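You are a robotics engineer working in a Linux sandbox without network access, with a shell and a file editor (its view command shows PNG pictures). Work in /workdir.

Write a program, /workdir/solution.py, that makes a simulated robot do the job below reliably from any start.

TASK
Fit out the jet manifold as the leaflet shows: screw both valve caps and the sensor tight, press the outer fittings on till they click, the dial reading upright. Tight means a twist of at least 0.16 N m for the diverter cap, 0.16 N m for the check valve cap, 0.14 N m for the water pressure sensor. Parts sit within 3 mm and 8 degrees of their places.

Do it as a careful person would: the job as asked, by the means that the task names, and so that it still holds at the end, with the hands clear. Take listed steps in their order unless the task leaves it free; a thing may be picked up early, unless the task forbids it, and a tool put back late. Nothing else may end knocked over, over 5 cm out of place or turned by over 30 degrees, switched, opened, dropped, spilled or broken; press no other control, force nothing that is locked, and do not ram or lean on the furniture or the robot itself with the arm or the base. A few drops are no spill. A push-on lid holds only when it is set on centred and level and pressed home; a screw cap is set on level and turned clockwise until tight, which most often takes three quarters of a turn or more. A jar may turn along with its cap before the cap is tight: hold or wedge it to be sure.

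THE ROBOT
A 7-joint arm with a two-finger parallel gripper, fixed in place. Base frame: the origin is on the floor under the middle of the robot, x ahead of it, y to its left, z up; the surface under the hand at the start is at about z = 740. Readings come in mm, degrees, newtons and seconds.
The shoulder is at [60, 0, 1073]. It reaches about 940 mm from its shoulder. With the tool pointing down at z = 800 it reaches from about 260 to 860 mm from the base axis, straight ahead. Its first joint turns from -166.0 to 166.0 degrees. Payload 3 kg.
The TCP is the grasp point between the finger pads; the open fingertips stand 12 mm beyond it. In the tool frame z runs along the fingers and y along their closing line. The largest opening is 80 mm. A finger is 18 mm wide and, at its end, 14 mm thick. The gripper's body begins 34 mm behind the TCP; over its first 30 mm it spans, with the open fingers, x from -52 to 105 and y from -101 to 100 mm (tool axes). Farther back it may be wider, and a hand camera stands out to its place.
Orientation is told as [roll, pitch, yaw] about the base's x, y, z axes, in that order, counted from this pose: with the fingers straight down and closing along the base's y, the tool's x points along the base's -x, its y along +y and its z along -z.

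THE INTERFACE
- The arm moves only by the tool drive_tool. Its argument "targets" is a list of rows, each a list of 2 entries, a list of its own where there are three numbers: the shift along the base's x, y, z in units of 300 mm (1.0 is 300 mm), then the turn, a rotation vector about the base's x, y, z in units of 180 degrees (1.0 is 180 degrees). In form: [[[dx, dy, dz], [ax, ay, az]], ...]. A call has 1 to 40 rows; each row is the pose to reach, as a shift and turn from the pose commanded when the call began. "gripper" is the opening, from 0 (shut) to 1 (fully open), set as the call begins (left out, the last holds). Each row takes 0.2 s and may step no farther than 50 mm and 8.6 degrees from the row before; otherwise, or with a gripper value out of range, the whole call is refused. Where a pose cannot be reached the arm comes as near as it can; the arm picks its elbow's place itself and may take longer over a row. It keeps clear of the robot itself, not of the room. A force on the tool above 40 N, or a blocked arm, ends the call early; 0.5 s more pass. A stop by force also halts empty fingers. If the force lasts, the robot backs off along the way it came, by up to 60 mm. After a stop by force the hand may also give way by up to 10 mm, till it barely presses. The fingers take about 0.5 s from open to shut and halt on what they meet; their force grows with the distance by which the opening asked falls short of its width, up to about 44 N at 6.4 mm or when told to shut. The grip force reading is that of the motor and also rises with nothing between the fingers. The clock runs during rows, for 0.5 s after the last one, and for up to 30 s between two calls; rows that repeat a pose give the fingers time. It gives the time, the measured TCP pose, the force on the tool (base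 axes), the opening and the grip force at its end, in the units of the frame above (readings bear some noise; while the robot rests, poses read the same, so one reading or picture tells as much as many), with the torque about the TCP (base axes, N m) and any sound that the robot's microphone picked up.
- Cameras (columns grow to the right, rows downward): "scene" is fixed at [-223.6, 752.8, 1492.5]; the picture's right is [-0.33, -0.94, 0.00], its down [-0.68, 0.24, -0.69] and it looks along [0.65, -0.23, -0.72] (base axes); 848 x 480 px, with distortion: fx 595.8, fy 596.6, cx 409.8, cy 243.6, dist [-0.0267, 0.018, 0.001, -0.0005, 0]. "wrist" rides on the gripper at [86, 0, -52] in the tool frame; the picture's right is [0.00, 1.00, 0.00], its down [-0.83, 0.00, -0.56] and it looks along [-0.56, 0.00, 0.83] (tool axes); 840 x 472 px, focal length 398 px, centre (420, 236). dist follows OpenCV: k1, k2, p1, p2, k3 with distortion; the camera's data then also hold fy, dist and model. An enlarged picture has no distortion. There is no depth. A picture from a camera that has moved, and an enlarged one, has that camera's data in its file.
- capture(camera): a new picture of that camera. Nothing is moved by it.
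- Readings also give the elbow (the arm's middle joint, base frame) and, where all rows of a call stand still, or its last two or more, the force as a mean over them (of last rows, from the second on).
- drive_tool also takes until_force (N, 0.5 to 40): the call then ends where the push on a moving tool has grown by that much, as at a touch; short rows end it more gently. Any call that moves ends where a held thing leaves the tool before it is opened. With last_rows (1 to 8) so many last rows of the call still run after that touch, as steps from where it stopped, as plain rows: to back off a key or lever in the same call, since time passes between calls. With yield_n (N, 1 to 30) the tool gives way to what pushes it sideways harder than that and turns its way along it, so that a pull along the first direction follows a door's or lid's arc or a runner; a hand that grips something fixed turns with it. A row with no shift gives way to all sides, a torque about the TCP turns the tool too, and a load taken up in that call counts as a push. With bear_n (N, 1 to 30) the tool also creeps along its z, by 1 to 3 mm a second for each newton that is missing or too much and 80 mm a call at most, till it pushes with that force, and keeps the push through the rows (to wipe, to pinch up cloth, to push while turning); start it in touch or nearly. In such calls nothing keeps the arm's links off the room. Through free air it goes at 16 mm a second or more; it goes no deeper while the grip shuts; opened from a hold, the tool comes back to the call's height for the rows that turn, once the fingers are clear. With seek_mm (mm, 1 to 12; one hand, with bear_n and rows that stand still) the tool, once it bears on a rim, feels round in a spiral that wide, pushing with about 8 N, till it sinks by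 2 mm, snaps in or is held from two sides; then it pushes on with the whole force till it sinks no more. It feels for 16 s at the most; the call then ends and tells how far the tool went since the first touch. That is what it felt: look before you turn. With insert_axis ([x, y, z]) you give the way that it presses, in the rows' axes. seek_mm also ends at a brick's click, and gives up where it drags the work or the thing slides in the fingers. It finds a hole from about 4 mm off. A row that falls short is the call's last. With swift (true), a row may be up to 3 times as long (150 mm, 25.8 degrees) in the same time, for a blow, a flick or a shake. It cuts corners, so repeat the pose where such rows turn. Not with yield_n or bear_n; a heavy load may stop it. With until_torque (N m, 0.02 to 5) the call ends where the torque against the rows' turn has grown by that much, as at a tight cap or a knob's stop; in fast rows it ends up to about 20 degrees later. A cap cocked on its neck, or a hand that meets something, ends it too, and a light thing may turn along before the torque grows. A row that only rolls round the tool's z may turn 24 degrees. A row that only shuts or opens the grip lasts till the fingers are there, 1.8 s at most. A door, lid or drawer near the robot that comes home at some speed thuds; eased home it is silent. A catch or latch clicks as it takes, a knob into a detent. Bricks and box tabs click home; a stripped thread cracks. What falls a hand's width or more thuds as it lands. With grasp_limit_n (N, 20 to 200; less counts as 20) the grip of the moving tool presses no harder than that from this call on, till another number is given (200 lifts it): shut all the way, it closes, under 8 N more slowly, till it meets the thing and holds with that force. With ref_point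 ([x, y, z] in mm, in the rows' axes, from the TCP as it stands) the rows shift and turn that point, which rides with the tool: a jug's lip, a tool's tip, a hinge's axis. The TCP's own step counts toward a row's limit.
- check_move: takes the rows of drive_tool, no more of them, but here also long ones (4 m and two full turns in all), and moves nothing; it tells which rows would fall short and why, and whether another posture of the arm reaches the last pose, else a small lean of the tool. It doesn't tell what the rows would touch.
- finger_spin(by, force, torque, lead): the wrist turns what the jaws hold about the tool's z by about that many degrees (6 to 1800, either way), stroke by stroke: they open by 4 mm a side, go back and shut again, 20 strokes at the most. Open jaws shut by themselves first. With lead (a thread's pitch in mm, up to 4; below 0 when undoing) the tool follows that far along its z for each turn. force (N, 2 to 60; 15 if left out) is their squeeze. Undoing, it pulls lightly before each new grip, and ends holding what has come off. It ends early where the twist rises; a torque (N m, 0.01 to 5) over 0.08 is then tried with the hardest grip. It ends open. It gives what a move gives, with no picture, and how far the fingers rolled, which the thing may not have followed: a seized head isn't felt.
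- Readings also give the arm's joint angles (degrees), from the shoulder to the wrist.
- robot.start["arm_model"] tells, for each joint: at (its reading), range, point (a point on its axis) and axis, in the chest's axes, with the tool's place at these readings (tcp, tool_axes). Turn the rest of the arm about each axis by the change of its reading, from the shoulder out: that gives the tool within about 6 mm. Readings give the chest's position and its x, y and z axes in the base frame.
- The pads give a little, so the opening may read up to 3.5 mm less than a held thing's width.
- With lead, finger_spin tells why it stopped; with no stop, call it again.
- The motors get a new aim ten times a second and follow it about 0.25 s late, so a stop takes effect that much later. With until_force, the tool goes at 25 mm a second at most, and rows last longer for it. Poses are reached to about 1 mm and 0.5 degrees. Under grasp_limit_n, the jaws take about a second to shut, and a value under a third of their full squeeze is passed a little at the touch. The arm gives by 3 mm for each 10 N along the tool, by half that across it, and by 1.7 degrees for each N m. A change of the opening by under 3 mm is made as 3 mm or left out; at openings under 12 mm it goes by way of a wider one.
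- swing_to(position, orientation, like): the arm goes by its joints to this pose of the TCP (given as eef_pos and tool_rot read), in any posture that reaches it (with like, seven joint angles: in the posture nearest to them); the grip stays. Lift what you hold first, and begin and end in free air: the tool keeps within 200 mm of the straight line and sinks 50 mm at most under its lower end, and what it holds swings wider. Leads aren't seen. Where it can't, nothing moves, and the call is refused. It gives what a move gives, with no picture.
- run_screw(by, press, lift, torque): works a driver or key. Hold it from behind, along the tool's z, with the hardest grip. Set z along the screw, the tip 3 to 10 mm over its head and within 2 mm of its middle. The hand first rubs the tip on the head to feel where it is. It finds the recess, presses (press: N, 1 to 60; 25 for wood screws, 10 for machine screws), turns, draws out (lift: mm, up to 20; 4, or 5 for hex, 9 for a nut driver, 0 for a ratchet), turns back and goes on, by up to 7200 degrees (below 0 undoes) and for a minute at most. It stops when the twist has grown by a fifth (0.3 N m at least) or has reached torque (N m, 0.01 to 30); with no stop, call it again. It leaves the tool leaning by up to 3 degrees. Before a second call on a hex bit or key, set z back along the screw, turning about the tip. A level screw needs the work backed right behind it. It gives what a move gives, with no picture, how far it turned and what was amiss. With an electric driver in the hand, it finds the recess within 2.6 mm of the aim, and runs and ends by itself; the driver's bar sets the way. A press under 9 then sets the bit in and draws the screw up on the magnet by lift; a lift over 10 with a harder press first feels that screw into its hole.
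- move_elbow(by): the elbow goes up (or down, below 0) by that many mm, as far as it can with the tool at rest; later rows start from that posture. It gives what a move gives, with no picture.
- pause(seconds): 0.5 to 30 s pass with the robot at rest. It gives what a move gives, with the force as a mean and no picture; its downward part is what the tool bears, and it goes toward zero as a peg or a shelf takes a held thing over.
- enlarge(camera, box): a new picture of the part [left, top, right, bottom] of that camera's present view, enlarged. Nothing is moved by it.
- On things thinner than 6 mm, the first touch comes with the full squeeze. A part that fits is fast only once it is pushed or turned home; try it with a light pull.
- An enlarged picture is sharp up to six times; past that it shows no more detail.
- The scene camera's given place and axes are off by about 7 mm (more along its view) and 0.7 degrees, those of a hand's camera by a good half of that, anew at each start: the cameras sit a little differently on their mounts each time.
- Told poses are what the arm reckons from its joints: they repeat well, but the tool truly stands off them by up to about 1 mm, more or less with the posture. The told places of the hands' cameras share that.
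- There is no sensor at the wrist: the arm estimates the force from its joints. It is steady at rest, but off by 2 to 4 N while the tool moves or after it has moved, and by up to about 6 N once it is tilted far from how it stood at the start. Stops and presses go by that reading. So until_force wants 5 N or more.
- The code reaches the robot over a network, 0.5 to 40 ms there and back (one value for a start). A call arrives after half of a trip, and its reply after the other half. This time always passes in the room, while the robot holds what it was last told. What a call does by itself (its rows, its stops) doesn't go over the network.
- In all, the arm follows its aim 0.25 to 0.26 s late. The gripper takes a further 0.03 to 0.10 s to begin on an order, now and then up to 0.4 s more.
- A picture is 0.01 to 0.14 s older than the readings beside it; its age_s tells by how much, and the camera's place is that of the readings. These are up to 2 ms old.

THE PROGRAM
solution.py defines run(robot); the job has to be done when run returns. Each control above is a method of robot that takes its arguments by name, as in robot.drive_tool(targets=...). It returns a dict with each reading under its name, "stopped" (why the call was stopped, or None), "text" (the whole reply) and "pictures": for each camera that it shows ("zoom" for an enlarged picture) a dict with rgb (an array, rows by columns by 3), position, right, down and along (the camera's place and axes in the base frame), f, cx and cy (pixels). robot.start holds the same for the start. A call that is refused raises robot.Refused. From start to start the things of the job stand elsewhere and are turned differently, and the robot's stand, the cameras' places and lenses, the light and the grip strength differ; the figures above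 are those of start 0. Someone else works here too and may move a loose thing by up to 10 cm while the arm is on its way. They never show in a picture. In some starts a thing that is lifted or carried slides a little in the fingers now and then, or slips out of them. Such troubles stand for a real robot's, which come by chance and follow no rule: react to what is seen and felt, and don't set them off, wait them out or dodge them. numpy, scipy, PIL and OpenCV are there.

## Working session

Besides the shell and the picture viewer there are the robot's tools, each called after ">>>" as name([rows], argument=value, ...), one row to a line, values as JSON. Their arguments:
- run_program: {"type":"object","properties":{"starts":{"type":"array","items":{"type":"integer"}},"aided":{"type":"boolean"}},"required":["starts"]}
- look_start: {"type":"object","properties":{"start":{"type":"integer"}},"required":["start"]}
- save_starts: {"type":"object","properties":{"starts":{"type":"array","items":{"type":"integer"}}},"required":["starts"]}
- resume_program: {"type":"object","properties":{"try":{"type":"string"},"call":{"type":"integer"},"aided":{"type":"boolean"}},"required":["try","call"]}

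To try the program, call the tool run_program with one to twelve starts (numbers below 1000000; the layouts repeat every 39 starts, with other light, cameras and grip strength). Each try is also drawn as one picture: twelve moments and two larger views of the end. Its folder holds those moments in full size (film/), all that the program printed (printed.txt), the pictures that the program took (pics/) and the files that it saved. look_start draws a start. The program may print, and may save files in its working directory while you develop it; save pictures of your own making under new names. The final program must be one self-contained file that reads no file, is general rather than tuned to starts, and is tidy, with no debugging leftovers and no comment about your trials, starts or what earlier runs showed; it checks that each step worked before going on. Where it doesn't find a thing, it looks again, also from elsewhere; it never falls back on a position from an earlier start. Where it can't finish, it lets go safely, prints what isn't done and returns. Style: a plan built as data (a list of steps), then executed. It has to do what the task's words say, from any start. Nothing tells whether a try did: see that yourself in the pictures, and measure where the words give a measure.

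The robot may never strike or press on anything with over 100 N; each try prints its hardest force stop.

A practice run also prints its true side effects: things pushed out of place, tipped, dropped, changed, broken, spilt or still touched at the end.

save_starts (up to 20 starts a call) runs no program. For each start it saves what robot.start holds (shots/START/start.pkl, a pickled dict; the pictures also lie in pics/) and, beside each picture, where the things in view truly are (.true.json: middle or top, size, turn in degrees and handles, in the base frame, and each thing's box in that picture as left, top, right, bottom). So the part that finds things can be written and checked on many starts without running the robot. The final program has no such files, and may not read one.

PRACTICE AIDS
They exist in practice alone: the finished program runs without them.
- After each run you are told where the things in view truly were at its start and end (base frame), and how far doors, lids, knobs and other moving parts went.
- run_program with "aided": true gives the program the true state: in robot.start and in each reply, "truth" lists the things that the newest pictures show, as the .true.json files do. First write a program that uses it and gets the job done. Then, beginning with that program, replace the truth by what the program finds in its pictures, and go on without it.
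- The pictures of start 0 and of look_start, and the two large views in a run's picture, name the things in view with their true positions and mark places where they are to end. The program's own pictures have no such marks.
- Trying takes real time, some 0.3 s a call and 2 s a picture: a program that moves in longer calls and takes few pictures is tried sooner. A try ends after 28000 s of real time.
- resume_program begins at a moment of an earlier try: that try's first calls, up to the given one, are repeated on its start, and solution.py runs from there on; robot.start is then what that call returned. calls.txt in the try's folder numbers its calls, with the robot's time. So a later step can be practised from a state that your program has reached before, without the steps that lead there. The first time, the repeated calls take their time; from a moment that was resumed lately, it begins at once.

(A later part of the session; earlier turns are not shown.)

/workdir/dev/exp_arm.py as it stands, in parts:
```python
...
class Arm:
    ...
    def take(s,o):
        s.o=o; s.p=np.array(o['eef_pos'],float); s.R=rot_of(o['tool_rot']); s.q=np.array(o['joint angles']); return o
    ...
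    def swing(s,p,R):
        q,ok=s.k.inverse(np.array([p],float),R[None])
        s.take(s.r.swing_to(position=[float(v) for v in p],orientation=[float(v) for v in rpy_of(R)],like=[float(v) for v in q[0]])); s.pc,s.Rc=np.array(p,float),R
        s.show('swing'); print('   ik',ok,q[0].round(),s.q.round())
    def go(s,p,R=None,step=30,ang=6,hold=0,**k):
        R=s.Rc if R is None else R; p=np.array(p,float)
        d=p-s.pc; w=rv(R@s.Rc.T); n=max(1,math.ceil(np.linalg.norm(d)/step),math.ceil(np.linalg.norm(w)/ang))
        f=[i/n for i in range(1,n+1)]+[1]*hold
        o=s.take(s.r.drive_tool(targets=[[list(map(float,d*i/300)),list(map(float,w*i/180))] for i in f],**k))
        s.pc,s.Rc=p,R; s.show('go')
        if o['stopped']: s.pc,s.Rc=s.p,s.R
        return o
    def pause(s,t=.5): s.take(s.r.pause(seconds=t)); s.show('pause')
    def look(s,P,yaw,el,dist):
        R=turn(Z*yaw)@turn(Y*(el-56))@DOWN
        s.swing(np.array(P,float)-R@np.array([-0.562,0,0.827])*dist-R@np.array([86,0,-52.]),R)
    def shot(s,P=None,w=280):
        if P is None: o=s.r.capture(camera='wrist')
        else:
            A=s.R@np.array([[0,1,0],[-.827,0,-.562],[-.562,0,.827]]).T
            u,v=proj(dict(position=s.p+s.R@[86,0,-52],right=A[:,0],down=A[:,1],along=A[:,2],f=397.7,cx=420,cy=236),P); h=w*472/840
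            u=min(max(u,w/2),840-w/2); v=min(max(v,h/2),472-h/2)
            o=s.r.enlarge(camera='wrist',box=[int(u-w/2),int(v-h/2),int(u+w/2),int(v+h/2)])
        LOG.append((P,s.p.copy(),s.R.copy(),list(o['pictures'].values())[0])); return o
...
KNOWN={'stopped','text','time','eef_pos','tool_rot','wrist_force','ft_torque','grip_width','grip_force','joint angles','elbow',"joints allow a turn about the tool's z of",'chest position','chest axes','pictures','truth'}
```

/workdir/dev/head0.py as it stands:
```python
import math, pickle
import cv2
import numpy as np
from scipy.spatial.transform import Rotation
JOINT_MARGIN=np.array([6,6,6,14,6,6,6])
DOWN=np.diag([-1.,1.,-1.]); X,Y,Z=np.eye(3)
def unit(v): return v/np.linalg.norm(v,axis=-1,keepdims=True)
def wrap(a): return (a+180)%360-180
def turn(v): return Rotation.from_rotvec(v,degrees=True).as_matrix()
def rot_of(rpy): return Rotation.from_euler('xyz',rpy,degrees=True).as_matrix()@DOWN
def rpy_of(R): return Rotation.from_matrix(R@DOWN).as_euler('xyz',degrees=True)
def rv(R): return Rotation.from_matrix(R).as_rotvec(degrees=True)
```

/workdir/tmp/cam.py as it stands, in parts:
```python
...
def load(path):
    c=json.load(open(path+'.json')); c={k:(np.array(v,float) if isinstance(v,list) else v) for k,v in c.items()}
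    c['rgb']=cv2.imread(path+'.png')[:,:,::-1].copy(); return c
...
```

View /workdir/runs/009_start14/pics/000_scene.png

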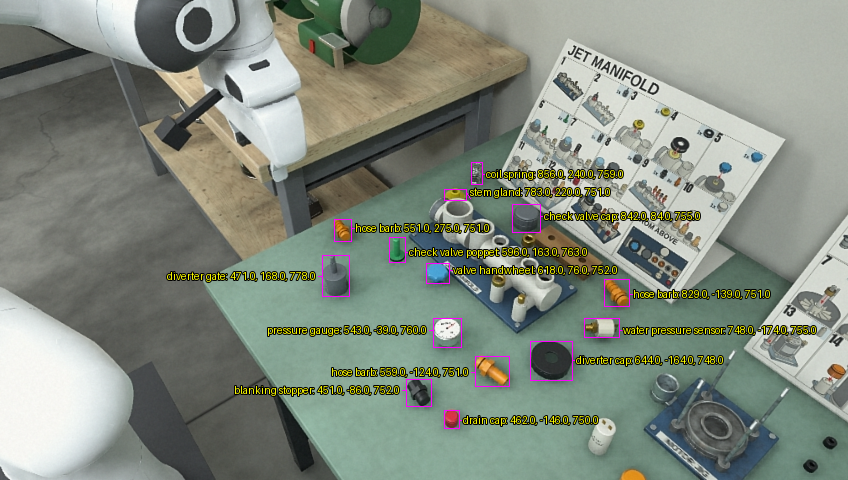

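```bash
cd /workdir && python3 -c "
import json,numpy as np,glob
for s,M in ((5,(714.9,35.6,-89.9)),(14,(714.85,136.64,-90.03))):
    t=json.load(open(glob.glob(f'shots/{s}/pics/*scene.true.json')[0]))['things']
    print(t[0])
    c,sn=np.cos(np.radians(M[2])),np.sin(np.radians(M[2]))
    for o in t:
        if 'centre' not in o: print(o); continue
        d=np.array(o['centre'])-[M[0],M[1],740]
        print(o['name'],np.round([c*d[0]+sn*d[1],-sn*d[0]+c*d[1],d[2]]),o.get('yaw'),o.get('tilt'),o.get('size'))
"; head -c 1500 runs/008_start14/calls.txt; ls runs/008_start14 runs/008_start14/film
```

```text
{'name': 'diverter gate', 'centre': [486.0, 102.0, 778.0], 'size': [41.0, 41.0, 77.0], 'yaw': 33.0, 'tilt': 0, 'foot_top_z': [740.0, 817.0], 'box': [321, 265, 349, 314]}
diverter gate [ -67. -229.   38.] 33.0 0 [41.0, 41.0, 77.0]
stem gland [-146.  -26.   11.] 118.0 0 [40.0, 40.0, 22.0]
check valve poppet [ 21. -95.  23.] 96.0 0 [29.0, 29.0, 46.0]
coil spring [-92. -91.  19.] -35.0 0 [21.0, 21.0, 38.0]
diverter cap [ 193. -284.    8.] 19.0 0 [60.0, 60.0, 16.0]
valve handwheel [-41. 124.  12.] -35.0 0 [38.0, 38.0, 24.0]
check valve cap [245. -99.  15.] -105.0 0 [48.0, 48.0, 30.0]
hose barb [ -41. -102.   11.] 76.0 96 [27.0, 23.0, 52.0]
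hose barb [ 148. -189.   11.] 105.0 96 [27.0, 23.0, 52.0]
hose barb [  69. -223.   11.] -173.0 96 [27.0, 23.0, 52.0]
blanking stopper [252. -40.  12.] 177.0 90 [27.0, 23.0, 36.0]
pressure gauge [349.  82.  20.] 173.0 0 [42.0, 42.0, 40.0]
water pressure sensor [44. 54. 23.] 165.0 90 [30.0, 30.0, 50.0]
drain cap [ 274. -169.   10.] -172.0 0 [19.0, 19.0, 19.0]
{'name': 'diverter gate', 'centre': [471.0, 168.0, 778.0], 'size': [41.0, 41.0, 77.0], 'yaw': -117.0, 'tilt': 0, 'foot_top_z': [740.0, 817.0], 'box': [322, 255, 349, 296]}
diverter gate [ -31. -244.   38.] -117.0 0 [41.0, 41.0, 77.0]
stem gland [-83.  68.  11.] 114.0 0 [40.0, 40.0, 22.0]
check valve poppet [ -26. -119.   23.] -31.0 0 [29.0, 29.0, 46.0]
coil spring [-103.  141.   19.] 119.0 0 [21.0, 21.0, 38.0]
diverter cap [301. -71.   8.] -54.0 0 [60.0, 60.0, 16.0]
valve handwheel [ 61. -97.  12.] -70.0 0 [38.0, 38.0, 24.0]
check valve cap [ 53. 127.  15.] 14.0 0 [48.0, 48.0, 30.0]
hose barb [ 261. -156.   11.] 12.0 96 [27.0, 23.0, 52.0]
hose barb [-138. -164.   11.] 166.0 96 [27.0, 23.0, 52.0]
hose barb [276. 114.  11.] 157.0 96 [27.0, 23.0, 52.0]
blanking stopper [ 223. -264.   12.] 171.0 90 [27.0, 23.0, 36.0]
pressure gauge [ 176. -172.   20.] 136.0 0 [42.0, 42.0, 40.0]
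water pressure sensor [311.  33.  15.] 141.0 90 [30.0, 30.0, 50.0]
drain cap [ 283. -253.   10.] 56.0 0 [19.0, 19.0, 19.0]
1 1.7 s swing_to
2 2.8 s pause
3 3.8 s pause
4 6.3 s pause
5 7.6 s drive_tool
6 8.6 s pause
7 9.6 s pause
8 12.1 s pause
9 12.8 s drive_tool
10 13.9 s pause
11 14.6 s drive_tool
12 15.6 s pause
13 16.3 s drive_tool
14 17.3 s pause
15 19.2 s drive_tool
16 20.2 s pause
17 21.2 s pause
18 21.3 s capture
19 22.7 s swing_to
20 23.7 s pause
21 23.7 s enlarge
22 25.9 s swing_to
23 27.0 s pause
24 27.0 s enlarge
25 29.3 s swing_to
26 30.4 s swing_to
27 31.5 s pause
28 31.5 s enlarge
29 35.5 s swing_to
30 36.5 s pause
31 36.5 s enlarge
32 40.7 s swing_to
33 41.8 s swing_to
34 42.8 s pause
35 42.8 s enlarge
36 47.1 s swing_to
37 48.1 s pause
38 48.1 s enlarge
39 52.2 s swing_to
40 53.4 s swing_to
41 54.4 s pause
42 54.4 s capture
43 57.3 s swing_to
44 58.4 s pause
45 58.4 s capture
46 63.5 s swing_to
47 64.5 s pause
48 64.5 s capture
49 69.2 s swing_to
50 70.2 s pause
51 70.2 s capture
52 71.9 s swing_to
53 73.0 s pause
54 73.0 s capture
55 75.7 s swing_to
56 76.7 s pause
57 76.7 s capture
58 78.2 s swing_to
59 79.2 s pause
60 79.2 s capture
61 81.6 s swing_to
62 82.6 s pause
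63 82.6 s capture
runs/008_start14:
calls.txt
film
film.png
log.pkl
pics
printed.txt
solution.py

runs/008_start14/film:
00_0s.png
01_6s.png
02_17s.png
03_23s.png
04_29s.png
05_41s.png
06_47s.png
07_57s.png
08_64s.png
09_69s.png
10_82s.png
11_83s.png
```

```bash
cd /workdir && cat > dev/exp_m.py <<'EOF'
class Exp(Arm):
    def __init__(s,robot,M):
        super().__init__(robot); s.RM=turn(Z*M[2]); s.oM=np.array([M[0],M[1],740.]); s.T=robot.start.get('truth')
        s.quiet=False
    def W(s,p): return s.RM@np.array(p,float)+s.oM
    def Mf(s,p): return (np.array(p,float)-s.oM)@s.RM
    def RR(s,yaw,tilt=0): return s.RM@turn(Z*yaw)@turn(Y*tilt)@DOWN
    def show(s,tag,p=None,R=None):
        o=s.o
        print(tag,'t',o['time'],'M',s.Mf(s.p).round(1),'err',((s.p-s.pc)@s.RM).round(1),(rv(s.R@s.Rc.T)@s.RM).round(1),'F',(np.array(o['wrist_force'])@s.RM).round(1),'T',(np.array(o['ft_torque'])@s.RM).round(2),'w',o['grip_width'],o['grip_force'],o['stopped'] or '',{k:v for k,v in o.items() if k not in KNOWN} or '')
    def things(s,fresh=True):
        if fresh: s.T=s.r.capture(camera='scene').get('truth')
        T=s.T['things'] if isinstance(s.T,dict) else s.T
        return [t for t in T if 'centre' in t]
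    def tell(s,*names):
        T=s.o.get('truth') or []
        T=T['things'] if isinstance(T,dict) else T
        for t in T:
            if t['name'] in names: print('     TRUE',t['name'],s.Mf(t['centre']).round(1),'yaw',t['yaw'],'tilt',t['tilt'],t.get('foot_top_z'),'in hand',((np.array(t['centre'])-s.p)@s.R).round(1))
    def find(s,name,k=0): return [t for t in s.things(False) if t['name']==name][k]
    def grip(s,w,**k): return s.go(s.pc,gripper=float(w/80),**k)
    def pick(s,name,h,yaw,open_w,up=150,**k):
        c=s.Mf(s.find(name)['centre']); print('== pick',name,c)
        s.swing(s.W([c[0],c[1],up]),s.RR(yaw)); s.go(s.W([c[0],c[1],h+25]),gripper=open_w/80); s.go(s.W([c[0],c[1],h]),step=10,hold=1)
        s.grip(0,**k); s.tell(name); s.go(s.W([c[0],c[1],up])); s.tell(name)
    def text(s): print('     TEXT',s.o['text'].replace('\n',' | ')[:900])
EOF
cat > dev/e1.py <<'EOF'
def run(robot):
    a=Exp(robot,(714.85,136.64,-90.03)); W=a.W
    n='diverter gate'
    a.pick(n,66,90,40,up=190)
    a.swing(W([0,0,160]),a.RR(90)); a.tell(n)
    a.go(W([0,0,143]),hold=2); a.tell(n)
    a.go(W([0,0,80]),step=4,until_force=8); a.text(); a.tell(n)
    a.pause(); a.grip(30); a.tell(n); a.go(W([0,0,170])); a.tell(n)
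    n='stem gland'
    a.pick(n,22,90,50,up=190)
    a.swing(W([0,0,150]),a.RR(90)); a.tell(n)
    a.go(W([0,0,130]),hold=2); a.tell(n)
    a.go(W([0,0,75]),step=4,until_force=8); a.text(); a.tell(n)
    a.go(a.pc,hold=8,bear_n=25); a.text(); a.tell(n)
    a.pause(); a.grip(35); a.tell(n); a.go(W([0,0,170])); a.tell(n)
    n='diverter cap'
    a.pick(n,14,90,80,up=150)
    a.swing(W([0,0,150]),a.RR(90)); a.tell(n)
    a.go(W([0,0,125]),hold=2); a.tell(n)
    a.go(W([0,0,65]),step=4,until_force=8); a.text(); a.tell(n)
    a.pause()
    a.take(robot.finger_spin(by=720,force=15,torque=0.3,lead=3)); a.pc,a.Rc=a.p,a.R; a.show('spin'); a.text(); a.tell(n)
    a.grip(80); a.go(W([0,0,170])); a.tell(n)
    n='valve handwheel'
    a.pick(n,20,90,60,up=150)
    a.swing(W([0,0,150]),a.RR(90)); a.tell(n)
    a.go(W([0,0,130]),hold=2); a.tell(n)
    a.go(W([0,0,90]),step=4,until_force=8); a.text(); a.tell(n)
    a.go(a.pc,hold=8,bear_n=25); a.text(); a.tell(n)
    a.pause(); a.grip(60); a.tell(n); a.go(W([0,0,190])); a.tell(n)
    a.look(W([30,0,70]),20,35,200); a.shot(W([30,0,80]),400)
EOF
cat dev/head0.py dev/kin.py dev/exp_arm.py dev/exp_m.py dev/e1.py > solution.py
```

```text
(no output)
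```

>>> run_program(starts=[14], aided=true)

```text
start 14: the program ran to its end; ended at 131 s after 49 calls; force stops 1, the hardest at 40 N; side effects: none; picture: runs/010_start14/film.png
truly, at the start (base frame, mm): diverter gate middle [471.0, 168.0, 778.0], turned -117.0 degrees; stem gland middle [783.0, 220.0, 751.0], turned 114.0 degrees; check valve poppet middle [596.0, 163.0, 763.0], turned -31.0 degrees; coil spring middle [856.0, 240.0, 759.0], turned 119.0 degrees; diverter cap middle [644.0, -164.0, 748.0], turned -54.0 degrees; valve handwheel middle [618.0, 76.0, 752.0], turned -70.0 degrees; check valve cap middle [842.0, 84.0, 755.0], turned 14.0 degrees; hose barb middle [559.0, -124.0, 751.0], turned 12.0 degrees; hose barb middle [551.0, 275.0, 751.0], turned 166.0 degrees; hose barb middle [829.0, -139.0, 751.0], turned 157.0 degrees; blanking stopper middle [451.0, -86.0, 752.0], turned 171.0 degrees; pressure gauge middle [543.0, -39.0, 760.0], turned 136.0 degrees; water pressure sensor middle [748.0, -174.0, 755.0], turned 141.0 degrees; drain cap middle [462.0, -146.0, 750.0], turned 56.0 degrees
truly, at the end (base frame, mm): stem gland middle [715.0, 136.0, 811.0], turned 114.0 degrees; check valve poppet middle [596.0, 163.0, 763.0], turned -31.0 degrees; coil spring middle [856.0, 240.0, 759.0], turned 119.0 degrees; diverter cap middle [715.0, 136.0, 808.0], turned -48.0 degrees; valve handwheel middle [715.0, 136.0, 836.0], turned -70.0 degrees; check valve cap middle [842.0, 84.0, 755.0], turned 14.0 degrees; hose barb middle [559.0, -124.0, 751.0], turned 12.0 degrees; hose barb middle [551.0, 275.0, 751.0], turned 166.0 degrees; hose barb middle [829.0, -139.0, 751.0], turned 157.0 degrees; blanking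 stopper middle [451.0, -86.0, 752.0], turned 171.0 degrees; pressure gauge middle [543.0, -39.0, 760.0], turned 136.0 degrees; water pressure sensor middle [748.0, -174.0, 755.0], turned 141.0 degrees; drain cap middle [462.0, -146.0, 750.0], turned 56.0 degrees; gauge stand middle [837.0, -22.0, 748.0], turned -90.0 degrees; manifold leaflet middle [984.0, 0.0, 873.0], turned -90.0 degrees; small capacitor middle [595.0, -297.0, 772.0], turned -90.0 degrees
 -0.06] | grip_width: 36.6 | grip_force: 31.7 | joint angles: [10.8, 37.4, 1.1, 99.2, -0.9, 43.4, 12.5] | elbow: [313.0, 50.1, 1273.9] | joints allow a turn about the tool's z of: [130.0, -250.0] | chest position: [0.0, -0.1, 1073.1] | chest axes: [[1.0, 0.0, 0.0], [0.0, 1.0, 0.0], [0.0, 0.0, 1.0]] | stops so far: 1, the hardest at 40 N | stopped in row 8: the force on the tool changed by as much as was asked; the commanded pose now lies on the row's line, as far along as the tool got
     TRUE valve handwheel [-0.4  1.1 97. ] yaw -70.0 tilt 0 [825.0, 849.0] in hand [-0.9  0.5  7.9]
go t 125.8 M [  0.5   1.3 103.6] err [ 0.4  1.  -1.3] [ 0.5 -0.   0.1] F [  3.9 -11.7  25.2] T [-0.03  0.08  0.02] w 36.6 31.8  {'mean force': [-8.23, -2.86, 21.2], 'heard': 'snap', 'stops so far': '1, the hardest at 40 N'}
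     TEXT time: 125.8 | eef_pos: [716.1, 136.1, 843.6] | tool_rot: [0.0, -0.5, -0.1] | wrist_force: [-11.7, -3.9, 25.2] | mean force: [-8.23, -2.86, 21.2] | ft_torque: [0.08, 0.03, 0.02] | grip_width: 36.6 | grip_force: 31.8 | joint angles: [10.9, 37.6, 1.0, 99.2, -1.1, 42.7, 12.6] | elbow: [313.1, 49.9, 1273.0] | joints allow a turn about the tool's z of: [130.0, -250.0] | chest position: [-1.0, -0.3, 1072.9] | chest axes: [[1.0, 0.0, 0.0009], [0.0, 1.0, 0.0002], [-0.0009, -0.0002, 1.0]] | heard: snap | stops so far: 1, the hardest at 40 N
     TRUE valve handwheel [ 0.6  1.2 96. ] yaw -70.0 tilt 1 [824.0, 848.0] in hand [ 0.2 -0.1  7.6]
pause t 126.8 M [  0.5   1.3 103.6] err [ 0.4  1.  -1.3] [ 0.5 -0.   0.1] F [  3.9 -11.6  25.1] T [-0.02  0.08  0.02] w 36.6 31.9  {'mean force': [-11.6, -3.93, 25.2], 'stops so far': '1, the hardest at 40 N'}
go t 128.7 M [  0.4   1.3 103.9] err [ 0.3  1.  -1. ] [ 0.4 -0.1  0.2] F [ 1.  -1.3 -0.7] T [ 0.07  0.01 -0.08] w 59.6 0.0  {'mean force': [-1.52, -1.11, -0.56], 'stops so far': '1, the hardest at 40 N'}
     TRUE valve handwheel [ 0.6  0.2 96. ] yaw -70.0 tilt 0 [824.0, 848.0] in hand [ 1.2 -0.2  7.9]
go t 129.8 M [ -0.2  -0.4 174.6] err [ -0.2  -0.4 -15.4] [0.  0.2 0.2] F [ 0.1 -2.  -1.7] T [ 0.07  0.03 -0.27] w 59.6 0.0  {'stops so far': '1, the hardest at 40 N'}
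     TRUE valve handwheel [ 0.6  0.2 96. ] yaw -70.0 tilt 0 [824.0, 848.0] in hand [-0.5 -1.1 78.6]
swing t 131.4 M [ 52.7 -61.3 166.4] err [ 0.3  0.  -0. ] [ 0.  -0.1 -0.1] F [ 0.1 -0.4 -0.6] T [-0.03  0.09 -0.09] w 59.6 0.0  {'stops so far': '1, the hardest at 40 N'}
   ik [ True] [  3.  17.   6. 131.  12.  12. -23.] [  1.  17.   8. 131.  10.  12. -22.]
```

```bash
cd /workdir && cut -c1-330 runs/010_start14/printed.txt | grep -v "^   ik" | sed 's/TEXT.*//' | head -90; grep TEXT runs/010_start14/printed.txt | sed 's/.*chest axes[^|]*|//'
```

```text
== pick diverter gate [ -31.23231615 -243.86638663   38.        ]
swing t 1.6 M [ -31.3 -244.1  190.1] err [-0.1 -0.2  0.1] [-0.1 -0.   0. ] F [ 1.  -1.5  0.3] T [ 0.21 -0.05  0.03] w 79.9 0.0  
go t 2.9 M [ -31.1 -243.4   90.9] err [ 0.1  0.5 -0.1] [-0.1 -0.   0. ] F [ 1.7 -1.   0.7] T [ 0.05  0.23 -0.01] w 40.0 0.1  
go t 4.2 M [ -31.  -243.8   66. ] err [0.2 0.1 0. ] [-0.1 -0.   0. ] F [ 1.  -0.2  0.3] T [-0.06 -0.04  0.07] w 40.0 0.1  
go t 5.2 M [ -31.  -243.8   66.1] err [0.2 0.1 0.1] [-0.1 -0.   0. ] F [ 0.9 -0.2  0.4] T [-0.06 -0.03  0.07] w 8.9 32.3  {'mean force': [-0.22, -0.94, 0.3]}
     TRUE diverter gate [ -31.2 -243.9   39. ] yaw -117.0 tilt 0 [740.0, 817.0] in hand [ 0.1  0.2 27.1]
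go t 6.7 M [ -31.3 -244.6  190.4] err [-0.1 -0.7  0.4] [-0.1 -0.1  0. ] F [ 0.6 -0.9 -1.7] T [ 0.   -0.09 -0.08] w 8.9 32.1  
     TRUE diverter gate [ -31.2 -243.9  163. ] yaw -117.0 tilt 0 [864.0, 942.0] in hand [-0.7 -0.1 27.4]
swing t 8.8 M [  0.3   0.5 159.3] err [ 0.3  0.5 -0.7] [-0.1 -0.   0. ] F [ 0.2 -2.3 -1.7] T [ 0.29 -0.01  0.01] w 8.9 32.2  
     TRUE diverter gate [ -0.4   1.1 132. ] yaw -117.0 tilt 0 [833.0, 910.0] in hand [-0.7  0.7 27.3]
go t 9.9 M [1.000e-01 2.000e-01 1.429e+02] err [ 0.1  0.2 -0.1] [-0.1 -0.   0. ] F [ 1.  -0.7 -0.9] T [ 0.15  0.18 -0.15] w 8.9 31.7  {'mean force': [-0.67, -1.21, -1.28]}
     TRUE diverter gate [-4.00e-01  1.00e-01  1.16e+02] yaw -117.0 tilt 0 [817.0, 894.0] in hand [-0.   0.5 26.9]
go t 13.8 M [ 0.1  0.2 85.9] err [0.1 0.2 5.9] [-0.1 -0.   0. ] F [ 1.  -1.5  0.8] T [ 0.14 -0.03 -0.1 ] w 8.9 31.8 stopped in row 16: the force on the tool changed by as much as was asked; the commanded pose now lies on the row's line, as far along as the tool got {'stopped in row 16': "the force on the tool changed by as much 
     
     TRUE diverter gate [-0.4  0.1 59. ] yaw -117.0 tilt 0 [760.0, 837.0] in hand [-0.   0.5 26.9]
pause t 14.8 M [ 0.1  0.2 85.9] err [0. 0. 0.] [0. 0. 0.] F [ 0.9 -1.2  0.3] T [ 0.15 -0.02 -0.09] w 8.9 31.9  {'mean force': [-1.27, -1.01, 0.48]}
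go t 15.8 M [ 0.1  0.2 85.9] err [0. 0. 0.] [0. 0. 0.] F [ 1.  -1.  -0.2] T [ 0.14 -0.02 -0.1 ] w 29.6 0.2  {'mean force': [-1.05, -1.01, -0.06]}
     TRUE diverter gate [-0.4  0.1 58. ] yaw -117.0 tilt 0 [760.0, 837.0] in hand [-0.   0.5 27.9]
go t 16.9 M [  0.   -0.8 169.8] err [ 0.  -0.8 -0.2] [0.1 0.  0. ] F [ 0.2 -1.6 -0.7] T [-0.    0.25 -0.1 ] w 29.6 0.2  
     TRUE diverter gate [-0.4  0.1 58. ] yaw -117.0 tilt 0 [760.0, 837.0] in hand [ -1.    0.4 111.8]
== pick stem gland [-83.39567183  68.10634347  11.        ]
swing t 18.4 M [-83.8  67.9 190. ] err [-0.4 -0.2  0. ] [-0.1 -0.1  0. ] F [ 1.1 -0.8 -1.8] T [-0.01  0.23 -0.04] w 29.6 0.1  
go t 20.0 M [-84.   68.1  47. ] err [-0.6 -0.   0. ] [-0.1 -0.1  0. ] F [ 2.  -0.6 -0.5] T [ 0.2   0.12 -0.18] w 49.6 0.0  
go t 21.3 M [-84.   68.4  23.7] err [-0.6  0.3  1.7] [ 0.  -0.2  0. ] F [ 1.5 -0.1  1.4] T [0.13 0.14 0.04] w 49.6 0.1  
go t 22.2 M [-83.2  68.   22.7] err [ 0.2 -0.1  0.7] [0.3 0.  0. ] F [ 1.6 -0.5  1.7] T [-0.    0.14  0.05] w 16.6 31.9  {'mean force': [-0.51, -1.73, 1.65]}
     TRUE stem gland [-83.4  68.1  11. ] yaw 114.0 tilt 0 [740.0, 762.0] in hand [-0.   0.2 11.7]
go t 23.9 M [-83.1  67.5 190.1] err [ 0.3 -0.6  0.1] [0. 0. 0.] F [ 1.2 -0.6 -1.1] T [0.01 0.03 0.02] w 16.6 31.9  
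     TRUE stem gland [-83.4  67.1 179. ] yaw 114.0 tilt 0 [908.0, 930.0] in hand [ 0.4  0.3 11.1]
swing t 25.5 M [  0.2  -0.2 150.3] err [ 0.2 -0.2  0.3] [0.1 0.  0. ] F [ 0.5 -0.5 -1.7] T [ 0.03  0.02 -0.07] w 16.6 31.7  
     TRUE stem gland [-4.00e-01  1.00e-01  1.39e+02] yaw 114.0 tilt 0 [868.0, 890.0] in hand [-0.4  0.6 11.3]
go t 26.6 M [1.000e-01 2.000e-01 1.299e+02] err [ 0.1  0.2 -0.1] [0.1 0.  0. ] F [ 0.8 -0.8 -0.9] T [-0.1  -0.13 -0.12] w 16.6 32.1  {'mean force': [-0.61, -0.71, -0.96]}
     TRUE stem gland [-4.00e-01  1.00e-01  1.18e+02] yaw 114.0 tilt 0 [847.0, 870.0] in hand [ 0.   0.5 11.9]
go t 29.9 M [ 0.   0.7 84.1] err [0.  0.7 9.1] [0.1 0.  0. ] F [ 1.4 -1.4  1.7] T [0.09 0.02 0.1 ] w 16.6 32.2 stopped in row 14: the force on the tool changed by as much as was asked; the commanded pose now lies on the row's line, as far along as the tool got {'stopped in row 14': "the force on the tool changed by as much as wa
     
     TRUE stem gland [-0.4  0.1 73. ] yaw 114.0 tilt 0 [802.0, 824.0] in hand [ 0.5  0.4 11.1]
go t 32.2 M [ 0.   0.8 84.1] err [-0.   0.1  0. ] [0.2 0.  0. ] F [  4.6 -10.5  25. ] T [-0.09 -0.04  0.12] w 16.6 32.0  {'mean force': [-9.6, -4.12, 22.23]}
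     
     TRUE stem gland [-0.4  0.1 73. ] yaw 114.0 tilt 0 [802.0, 824.0] in hand [ 0.7  0.4 11.1]
pause t 33.2 M [ 0.   0.8 84.1] err [-0.   0.1  0. ] [0.2 0.  0. ] F [  4.6 -10.6  25. ] T [-0.07 -0.03  0.12] w 16.6 31.4  {'mean force': [-10.55, -4.6, 25.02]}
go t 35.0 M [ 0.   0.7 84.2] err [0.  0.  0.1] [0.2 0.  0. ] F [ 1.3 -0.1  0.8] T [-0.05 -0.06  0.12] w 34.8 0.1  {'mean force': [-0.12, -1.57, 0.81]}
     TRUE stem gland [-0.4  0.1 71. ] yaw 114.0 tilt 0 [800.0, 822.0] in hand [ 0.6  0.4 13.2]
go t 36.3 M [-1.000e-01 -1.000e-01  1.577e+02] err [ -0.1  -0.1 -12.3] [-0.1 -0.1 -0. ] F [ 1.3 -0.2 -0.2] T [-0.02  0.06 -0.05] w 34.8 0.1  
     TRUE stem gland [-0.4  0.1 71. ] yaw 114.0 tilt 0 [800.0, 822.0] in hand [-0.2  0.5 86.7]
== pick diverter cap [300.67705576 -70.69257556   8.        ]
swing t 38.5 M [300.6 -70.4 150.1] err [-0.1  0.3  0.1] [-0.1 -0.1  0. ] F [ 2.1 -0.3 -0.2] T [-0.09  0.22 -0.19] w 34.8 0.1  
go t 40.6 M [300.5 -70.7  39.1] err [-0.2 -0.   0.1] [ 0.  -0.1  0. ] F [ 0.6 -1.4 -0.6] T [0.37 0.09 0.09] w 79.9 0.1  
go t 41.8 M [300.1 -70.8  23.9] err [-0.6 -0.1  9.9] [0.  0.  0.1] F [ 1.5 -1.7  1.4] T [ 0.21  0.24 -0.05] w 79.9 0.0 stopped in row 4: the force on the tool passed its limit at 40 N (the readings are from after the stop); the commanded pose is now the measured one {'stops so far': '1, the hardest at 40 N', 'stopped in row 4': 
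go t 43.2 M [300.4 -70.   23.7] err [ 0.3  0.8 -0.2] [0.1 0.2 0.1] F [ 1.2 -2.2  0.9] T [0.28 0.17 0.09] w 58.8 32.0  {'mean force': [-1.63, -0.96, 0.75], 'stops so far': '1, the hardest at 40 N'}
     TRUE diverter cap [299.7 -69.7   9. ] yaw -53.0 tilt 0 [740.0, 757.0] in hand [-0.3  0.6 14.7]
go t 44.7 M [300.7 -71.1 149.2] err [ 0.  -0.4 -0.8] [-0.1  0.1 -0. ] F [ 1.2 -1.2 -0.6] T [-0.05 -0.01 -0.09] w 58.8 31.7  {'stops so far': '1, the hardest at 40 N'}
     TRUE diverter cap [300.7 -70.7 134. ] yaw -53.0 tilt 0 [866.0, 883.0] in hand [-0.4 -0.  15.2]
swing t 46.9 M [  1.9   0.6 149.9] err [ 1.9  0.6 -0.1] [-0.   0.1  0.1] F [ 0.2 -1.5 -0.8] T [-0.03 -0.12 -0.09] w 58.8 32.2  {'stops so far': '1, the hardest at 40 N'}
     TRUE diverter cap [  1.6   0.2 135. ] yaw -53.0 tilt 0 [867.0, 883.0] in hand [ 0.4  0.3 14.9]
go t 48.8 M [  0.3   0.4 124.9] err [ 0.3  0.4 -0.1] [-0.   0.1  0.1] F [ 1.9 -1.2 -1.3] T [ 0.14 -0.03  0.06] w 58.8 31.9  {'mean force': [-1.21, -2.33, -1.0], 'stops so far': '1, the hardest at 40 N'}
     TRUE diverter cap [-4.0e-01  1.0e-01  1.1e+02] yaw -53.0 tilt 0 [842.0, 858.0] in hand [ 0.2  0.7 14.9]
go t 51.4 M [ 1.  -0.  89.3] err [ 1.  -0.  24.3] [-0.   0.1  0.1] F [ 1.3 -0.3  1.1] T [-0.05  0.08  0.04] w 58.8 32.1 stopped in row 11: the force on the tool changed by as much as was asked; the commanded pose now lies on the row's line, as far along as the tool got {'stops so far': '1, the hardest at 40 N', 'stopped in row 1
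     
     TRUE diverter cap [ 0.6  0.2 74. ] yaw -53.0 tilt 0 [806.0, 823.0] in hand [-0.2  0.4 15.3]
pause t 52.4 M [ 1.   0.1 89.3] err [-0.   0.1  0. ] [ 0.  -0.1 -0. ] F [ 2.8 -2.6  1.7] T [-0.03  0.06  0.04] w 58.8 32.2  {'mean force': [-2.02, -2.45, 1.6], 'stops so far': '1, the hardest at 40 N'}
spin t 109.2 M [ 0.9  0.6 84.2] err [0. 0. 0.] [0. 0. 0.] F [ 2.5 -1.8 -0.1] T [ 0.19  0.16 -0.13] w 74.4 0.0 the twist at the wrist rose to the torque asked for {'mean force': [-1.74, -2.51, -0.15], 'stops so far': '1, the hardest at 40 N', 'fingers rolled': 687.0, 'strokes': 7}
     
     TRUE diverter cap [ 0.6  0.2 68. ] yaw -48.0 tilt 0 [800.0, 817.0] in hand [-0.   0.5 16.2]
go t 110.1 M [ 0.8  0.6 84.3] err [-0.1 -0.   0.1] [0. 0. 0.] F [ 2.5 -1.8  0. ] T [ 0.18  0.16 -0.13] w 79.9 0.0  {'mean force': [-1.8, -2.52, -0.05], 'stops so far': '1, the hardest at 40 N'}
go t 111.2 M [ -0.2  -0.9 169.5] err [-0.2 -0.9 -0.5] [ 0.   0.1 -0. ] F [ 1.8 -0.9 -0.9] T [-0.02  0.2   0.04] w 79.9 0.1  {'stops so far': '1, the hardest at 40 N'}
     TRUE diverter cap [ 0.6  0.2 68. ] yaw -48.0 tilt 0 [800.0, 817.0] in hand [  0.8  -1.1 101.5]
== pick valve handwheel [ 60.69070223 -96.8182357   12.        ]
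swing t 113.2 M [ 60.6 -96.8 149.8] err [-0.1 -0.  -0.2] [ 0.3 -0.  -0.3] F [ 0.5 -0.4 -0.5] T [-0.12 -0.1   0.01] w 79.9 0.0  {'stops so far': '1, the hardest at 40 N'}
go t 114.5 M [ 60.9 -96.1  45.2] err [0.2 0.7 0.2] [ 0.2 -0.  -0.3] F [ 0.4 -1.1 -0.1] T [ 0.09 -0.03 -0.11] w 59.9 0.0  {'stops so far': '1, the hardest at 40 N'}
go t 115.8 M [ 60.8 -96.7  20. ] err [0.1 0.1 0. ] [ 0.   0.  -0.2] F [ 1.5 -1.2 -1.1] T [ 0.01  0.18 -0.08] w 59.9 0.1  {'stops so far': '1, the hardest at 40 N'}
go t 117.3 M [ 60.8 -96.7  20. ] err [0.1 0.1 0. ] [ 0.   0.  -0.2] F [ 1.5 -1.2 -1.1] T [ 0.02  0.19 -0.09] w 36.6 32.0  {'mean force': [-1.17, -1.46, -1.06], 'stops so far': '1, the hardest at 40 N'}
     TRUE valve handwheel [ 60.7 -96.8  12. ] yaw -70.0 tilt 0 [740.0, 764.0] in hand [0.1 0.1 8. ]
go t 118.8 M [ 60.3 -97.2 149.8] err [-0.4 -0.4 -0.2] [-0.1  0.  -0.2] F [ 1.4 -2.3 -1.4] T [-0.04  0.25 -0.07] w 36.6 32.1  {'stops so far': '1, the hardest at 40 N'}
     TRUE valve handwheel [ 59.7 -96.8 142. ] yaw -70.0 tilt 0 [870.0, 894.0] in hand [-0.4  0.6  7.8]
swing t 120.2 M [ -0.2   0.5 149.8] err [-0.2  0.5 -0.2] [ 0.   0.  -0.2] F [ 1.1 -1.7 -0.6] T [0.2  0.03 0.22] w 36.6 32.2  {'stops so far': '1, the hardest at 40 N'}
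     TRUE valve handwheel [ -0.4   1.1 142. ] yaw -70.0 tilt 0 [870.0, 894.0] in hand [-0.6  0.2  7.8]
go t 121.3 M [  0.2  -0.2 130.2] err [ 0.2 -0.2  0.2] [ 0.   0.  -0.2] F [ 1.8 -1.7  0. ] T [ 0.16  0.11 -0.02] w 36.6 32.0  {'mean force': [-1.44, -1.57, -0.26], 'stops so far': '1, the hardest at 40 N'}
     TRUE valve handwheel [-4.00e-01  1.00e-01  1.23e+02] yaw -70.0 tilt 0 [851.0, 875.0] in hand [-0.4  0.6  7.2]
go t 123.5 M [1.000e-01 3.000e-01 1.049e+02] err [ 0.1  0.3 14.9] [ 0.   0.  -0.2] F [ 0.3 -0.6  0. ] T [-0.13  0.04 -0.06] w 36.6 31.7 stopped in row 8: the force on the tool changed by as much as was asked; the commanded pose now lies on the row's line, as far along as the tool got {'stops so far': '1, the hardest at 40 N', 's
     
     TRUE valve handwheel [-0.4  1.1 97. ] yaw -70.0 tilt 0 [825.0, 849.0] in hand [-0.9  0.5  7.9]
go t 125.8 M [  0.5   1.3 103.6] err [ 0.4  1.  -1.3] [ 0.5 -0.   0.1] F [  3.9 -11.7  25.2] T [-0.03  0.08  0.02] w 36.6 31.8  {'mean force': [-8.23, -2.86, 21.2], 'heard': 'snap', 'stops so far': '1, the hardest at 40 N'}
     
     TRUE valve handwheel [ 0.6  1.2 96. ] yaw -70.0 tilt 1 [824.0, 848.0] in hand [ 0.2 -0.1  7.6]
pause t 126.8 M [  0.5   1.3 103.6] err [ 0.4  1.  -1.3] [ 0.5 -0.   0.1] F [  3.9 -11.6  25.1] T [-0.02  0.08  0.02] w 36.6 31.9  {'mean force': [-11.6, -3.93, 25.2], 'stops so far': '1, the hardest at 40 N'}
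go t 128.7 M [  0.4   1.3 103.9] err [ 0.3  1.  -1. ] [ 0.4 -0.1  0.2] F [ 1.  -1.3 -0.7] T [ 0.07  0.01 -0.08] w 59.6 0.0  {'mean force': [-1.52, -1.11, -0.56], 'stops so far': '1, the hardest at 40 N'}
     TRUE valve handwheel [ 0.6  0.2 96. ] yaw -70.0 tilt 0 [824.0, 848.0] in hand [ 1.2 -0.2  7.9]
go t 129.8 M [ -0.2  -0.4 174.6] err [ -0.2  -0.4 -15.4] [0.  0.2 0.2] F [ 0.1 -2.  -1.7] T [ 0.07  0.03 -0.27] w 59.6 0.0  {'stops so far': '1, the hardest at 40 N'}
     TRUE valve handwheel [ 0.6  0.2 96. ] yaw -70.0 tilt 0 [824.0, 848.0] in hand [-0.5 -1.1 78.6]
swing t 131.4 M [ 52.7 -61.3 166.4] err [ 0.3  0.  -0. ] [ 0.  -0.1 -0.1] F [ 0.1 -0.4 -0.6] T [-0.03  0.09 -0.09] w 59.6 0.0  {'stops so far': '1, the hardest at 40 N'}
 stopped in row 16: the force on the tool changed by as much as was asked; the commanded pose now lies on the row's line, as far along as the tool got
 stopped in row 14: the force on the tool changed by as much as was asked; the commanded pose now lies on the row's line, as far along as the tool got
     TEXT time: 32.2 | eef_pos: [715.6, 136.6, 824.1] | tool_rot: [0.0, -0.3, 0.0] | wrist_force: [-10.5, -4.6, 25.0] | mean force: [-9.6, -4.12, 22.23] | ft_torque: [-0.04, 0.09, 0.12] | grip_width: 16.6 | grip_force: 32.0 | joint angles: [12.5, 39.7, -0.7, 98.9, 0.6, 41.1, 11.4] | elbow: [319.0, 56.1, 1264.0] | joints allow a turn about the tool's z of: [130.0, -250.0] | chest position: [-0.9, -0.3, 1073.1] | chest axes: [[1.0, 0.0, 0.0008], [0.0, 1.0, 0.0002], [-0.0008, -0.0002, 1.0]]
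 stops so far: 1, the hardest at 40 N | stopped in row 11: the force on the tool changed by as much as was asked; the commanded pose now lies on the row's line, as far along as the tool got
 stops so far: 1, the hardest at 40 N | fingers rolled: 687.0 | strokes: 7 | stopped: the twist at the wrist rose to the torque asked for
 stops so far: 1, the hardest at 40 N | stopped in row 8: the force on the tool changed by as much as was asked; the commanded pose now lies on the row's line, as far along as the tool got
 heard: snap | stops so far: 1, the hardest at 40 N
```

View /workdir/runs/010_start14/film.png

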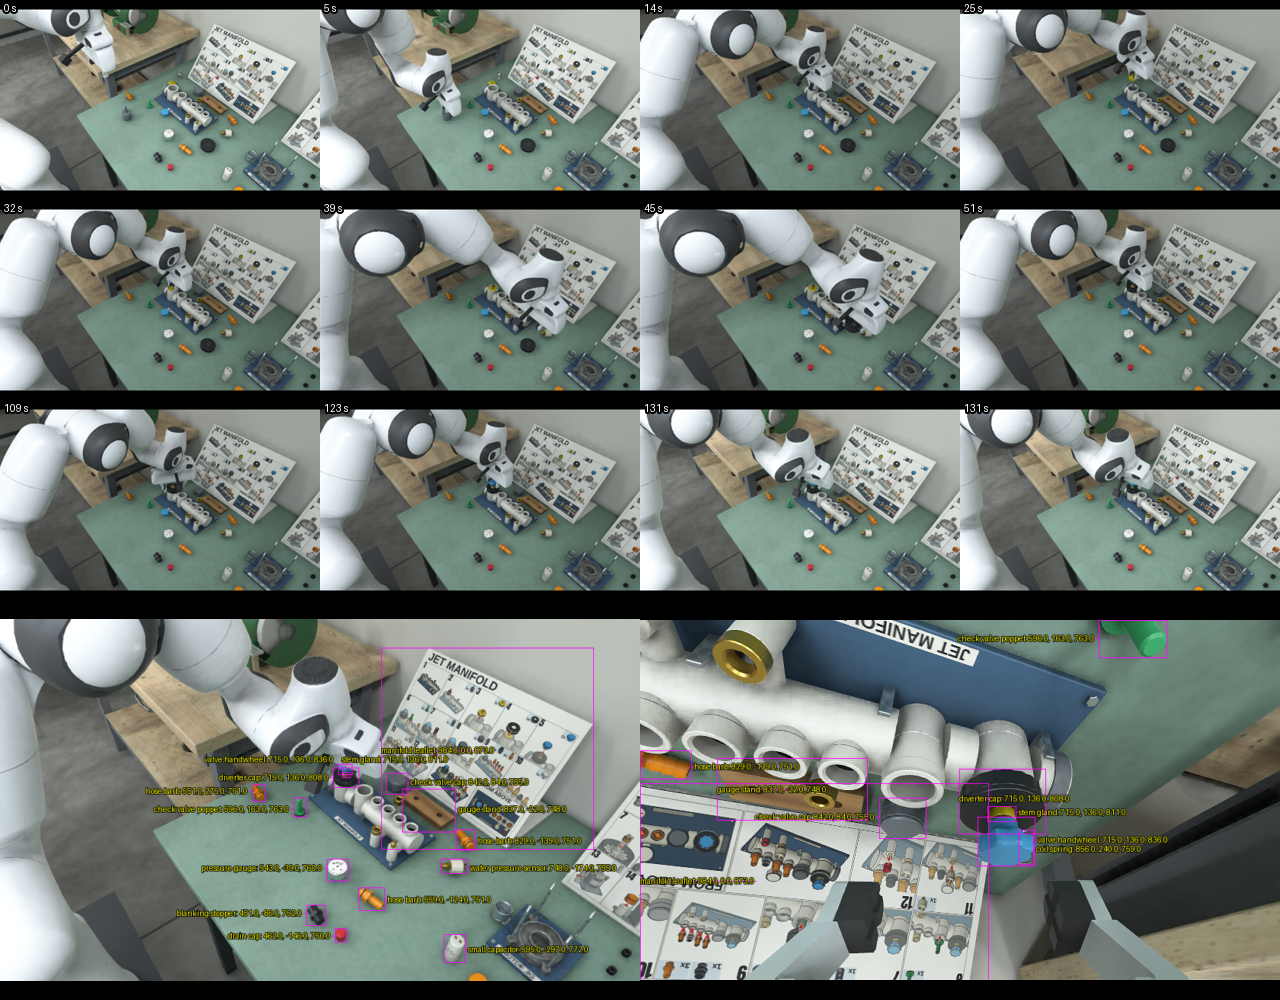

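```bash
cd /workdir
python3 - <<'EOF'
import re
s=open('dev/exp_m.py').read()
s=s.replace("""o['stopped'] or '',{k:v for k,v in o.items() if k not in KNOWN} or '')""","""(o['stopped'] or '')[:70],{k:v for k,v in o.items() if k not in KNOWN and not k.startswith('stop') and k!='mean force'} or '')""")
s=s.replace("class Exp(Arm):","np.set_printoptions(suppress=True)\nclass Exp(Arm):")
s+='''
    def near(s,name,xy):
        return min((t for t in s.things(False) if t['name']==name),key=lambda t:np.linalg.norm(s.Mf(t['centre'])[:2]-xy))
    def tell1(s,name):
        T=s.o.get('truth') or []; T=T['things'] if isinstance(T,dict) else T
        T=[t for t in T if t['name']==name]
        if T:
            t=min(T,key=lambda t:np.linalg.norm(t['centre']-s.p)); print('     TRUE',t['name'],s.Mf(t['centre']).round(1),'yaw',t['yaw'],'tilt',t['tilt'],t.get('foot_top_z'),'in hand',((np.array(t['centre'])-s.p)@s.R).round(1))
    def pick_lying(s,name,xy,length,h,dyaw,tilt=45,open_w=45):
        t=s.near(name,xy); az=t['yaw']+dyaw; d=turn(Z*az)@X; dip=np.radians(t['tilt']-90); ax=d*np.cos(dip)-Z*np.sin(dip)
        b=np.array(t['centre'])-ax*length/2; g=b+ax*h; g[2]=max(g[2],740+16.5)
        R=turn(Z*az)@turn(Y*tilt)@DOWN
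        print('== pick',name,s.Mf(b).round(1),az,R[:,2].round(2))
        s.swing(g+Z*130,R); s.go(g+Z*30,gripper=open_w/80); s.go(g,step=10,hold=1); s.grip(0); s.tell1(name)
        s.bt,s.at=(b-s.p)@s.R,ax@s.R; s.go(g+Z*170); s.tell1(name)
    def upright(s,yaw):
        ang=np.degrees(np.arctan2(s.at[0],-s.at[2])); R=s.RR(yaw,ang)
        if (R@s.at)[2]<.99: R=s.RR(yaw,-ang)
        print('   axis',(R@s.at).round(2),ang); return R
'''
open('dev/exp_m.py','w').write(s)
EOF
cat > dev/e2.py <<'EOF'
def run(robot):
    a=Exp(robot,(714.85,136.64,-90.03)); W=a.W; a.things()
    n='check valve poppet'
    a.pick(n,44,90,40,up=170)
    a.swing(W([64,0,170]),a.RR(30)); a.tell(n)
    a.go(W([64,0,125]),hold=2); a.tell(n)
    a.go(W([64,0,70]),step=4,until_force=8); a.tell(n)
    a.grip(20); a.tell(n); a.go(W([64,0,190])); a.tell(n)
    n='hose barb'
    a.pick_lying(n,(261,-156),52,38,-90)
    R=a.upright(90); o=R@a.bt
    a.swing(W([108,0,150])-o,R); a.tell1(n); a.shot()
    a.go(W([108,0,80])-o,hold=2); a.tell1(n); a.shot()
    a.go(W([108,0,52])-o,step=4,until_force=8); a.tell1(n)
    a.go(W([108,0,50])-o,step=2,until_force=28); a.tell1(n); a.pause()
    a.grip(22); a.tell1(n); a.go(a.pc-R[:,2]*50); a.go(a.pc+Z*80); a.tell1(n)
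    n='blanking stopper'
    a.pick_lying(n,(223,-264),36,30,-90)
    R=a.upright(110); o=R@a.bt
    a.swing(W([176,0,150])-o,R); a.tell1(n); a.shot()
    a.go(W([176,1.5,80])-o,hold=2); a.tell1(n)
    a.go(W([176,1.5,52])-o,step=4,until_force=8); a.tell1(n)
    a.go(W([176,1.5,50])-o,step=2,until_force=28); a.tell1(n); a.pause()
    a.grip(28); a.tell1(n); a.go(a.pc-R[:,2]*50); a.go(a.pc+Z*80); a.tell1(n)
    n='pressure gauge'
    t=a.find(n); up=t['yaw']+90+90.03
    print('dial-up in M',up)
    y=wrap(0+up-90)
    a.pick(n,34,y,70,up=170)
    a.swing(W([125,52,170]),a.RR(0)); a.tell(n)
    a.go(W([125,52,100]),hold=2); a.tell(n)
    a.go(W([125,52,65]),step=4,until_force=8); a.tell(n)
    a.go(a.pc,hold=8,bear_n=25); a.tell(n)
    a.grip(55); a.tell(n); a.go(W([125,52,190])); a.tell(n)
    n='drain cap'
    a.pick(n,16,90,45,up=170)
    a.swing(W([210,-50,170]),a.RR(90)); a.tell(n)
    a.go(W([210,-50,85]),hold=2); a.tell(n)
    a.go(W([210,-50,55]),step=4,until_force=8); a.tell(n)
    a.go(a.pc,hold=8,bear_n=25); a.tell(n)
    a.grip(35); a.tell(n); a.go(W([210,-50,190])); a.tell(n)
    a.look(W([160,0,70]),90,50,200); a.shot()
EOF
cat dev/head0.py dev/kin.py dev/exp_arm.py dev/exp_m.py dev/e2.py > solution.py; tail -4 runs/010_start14/calls.txt
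```

```text
46 128.7 s drive_tool
47 129.8 s drive_tool
48 131.4 s swing_to
49 131.4 s enlarge
```

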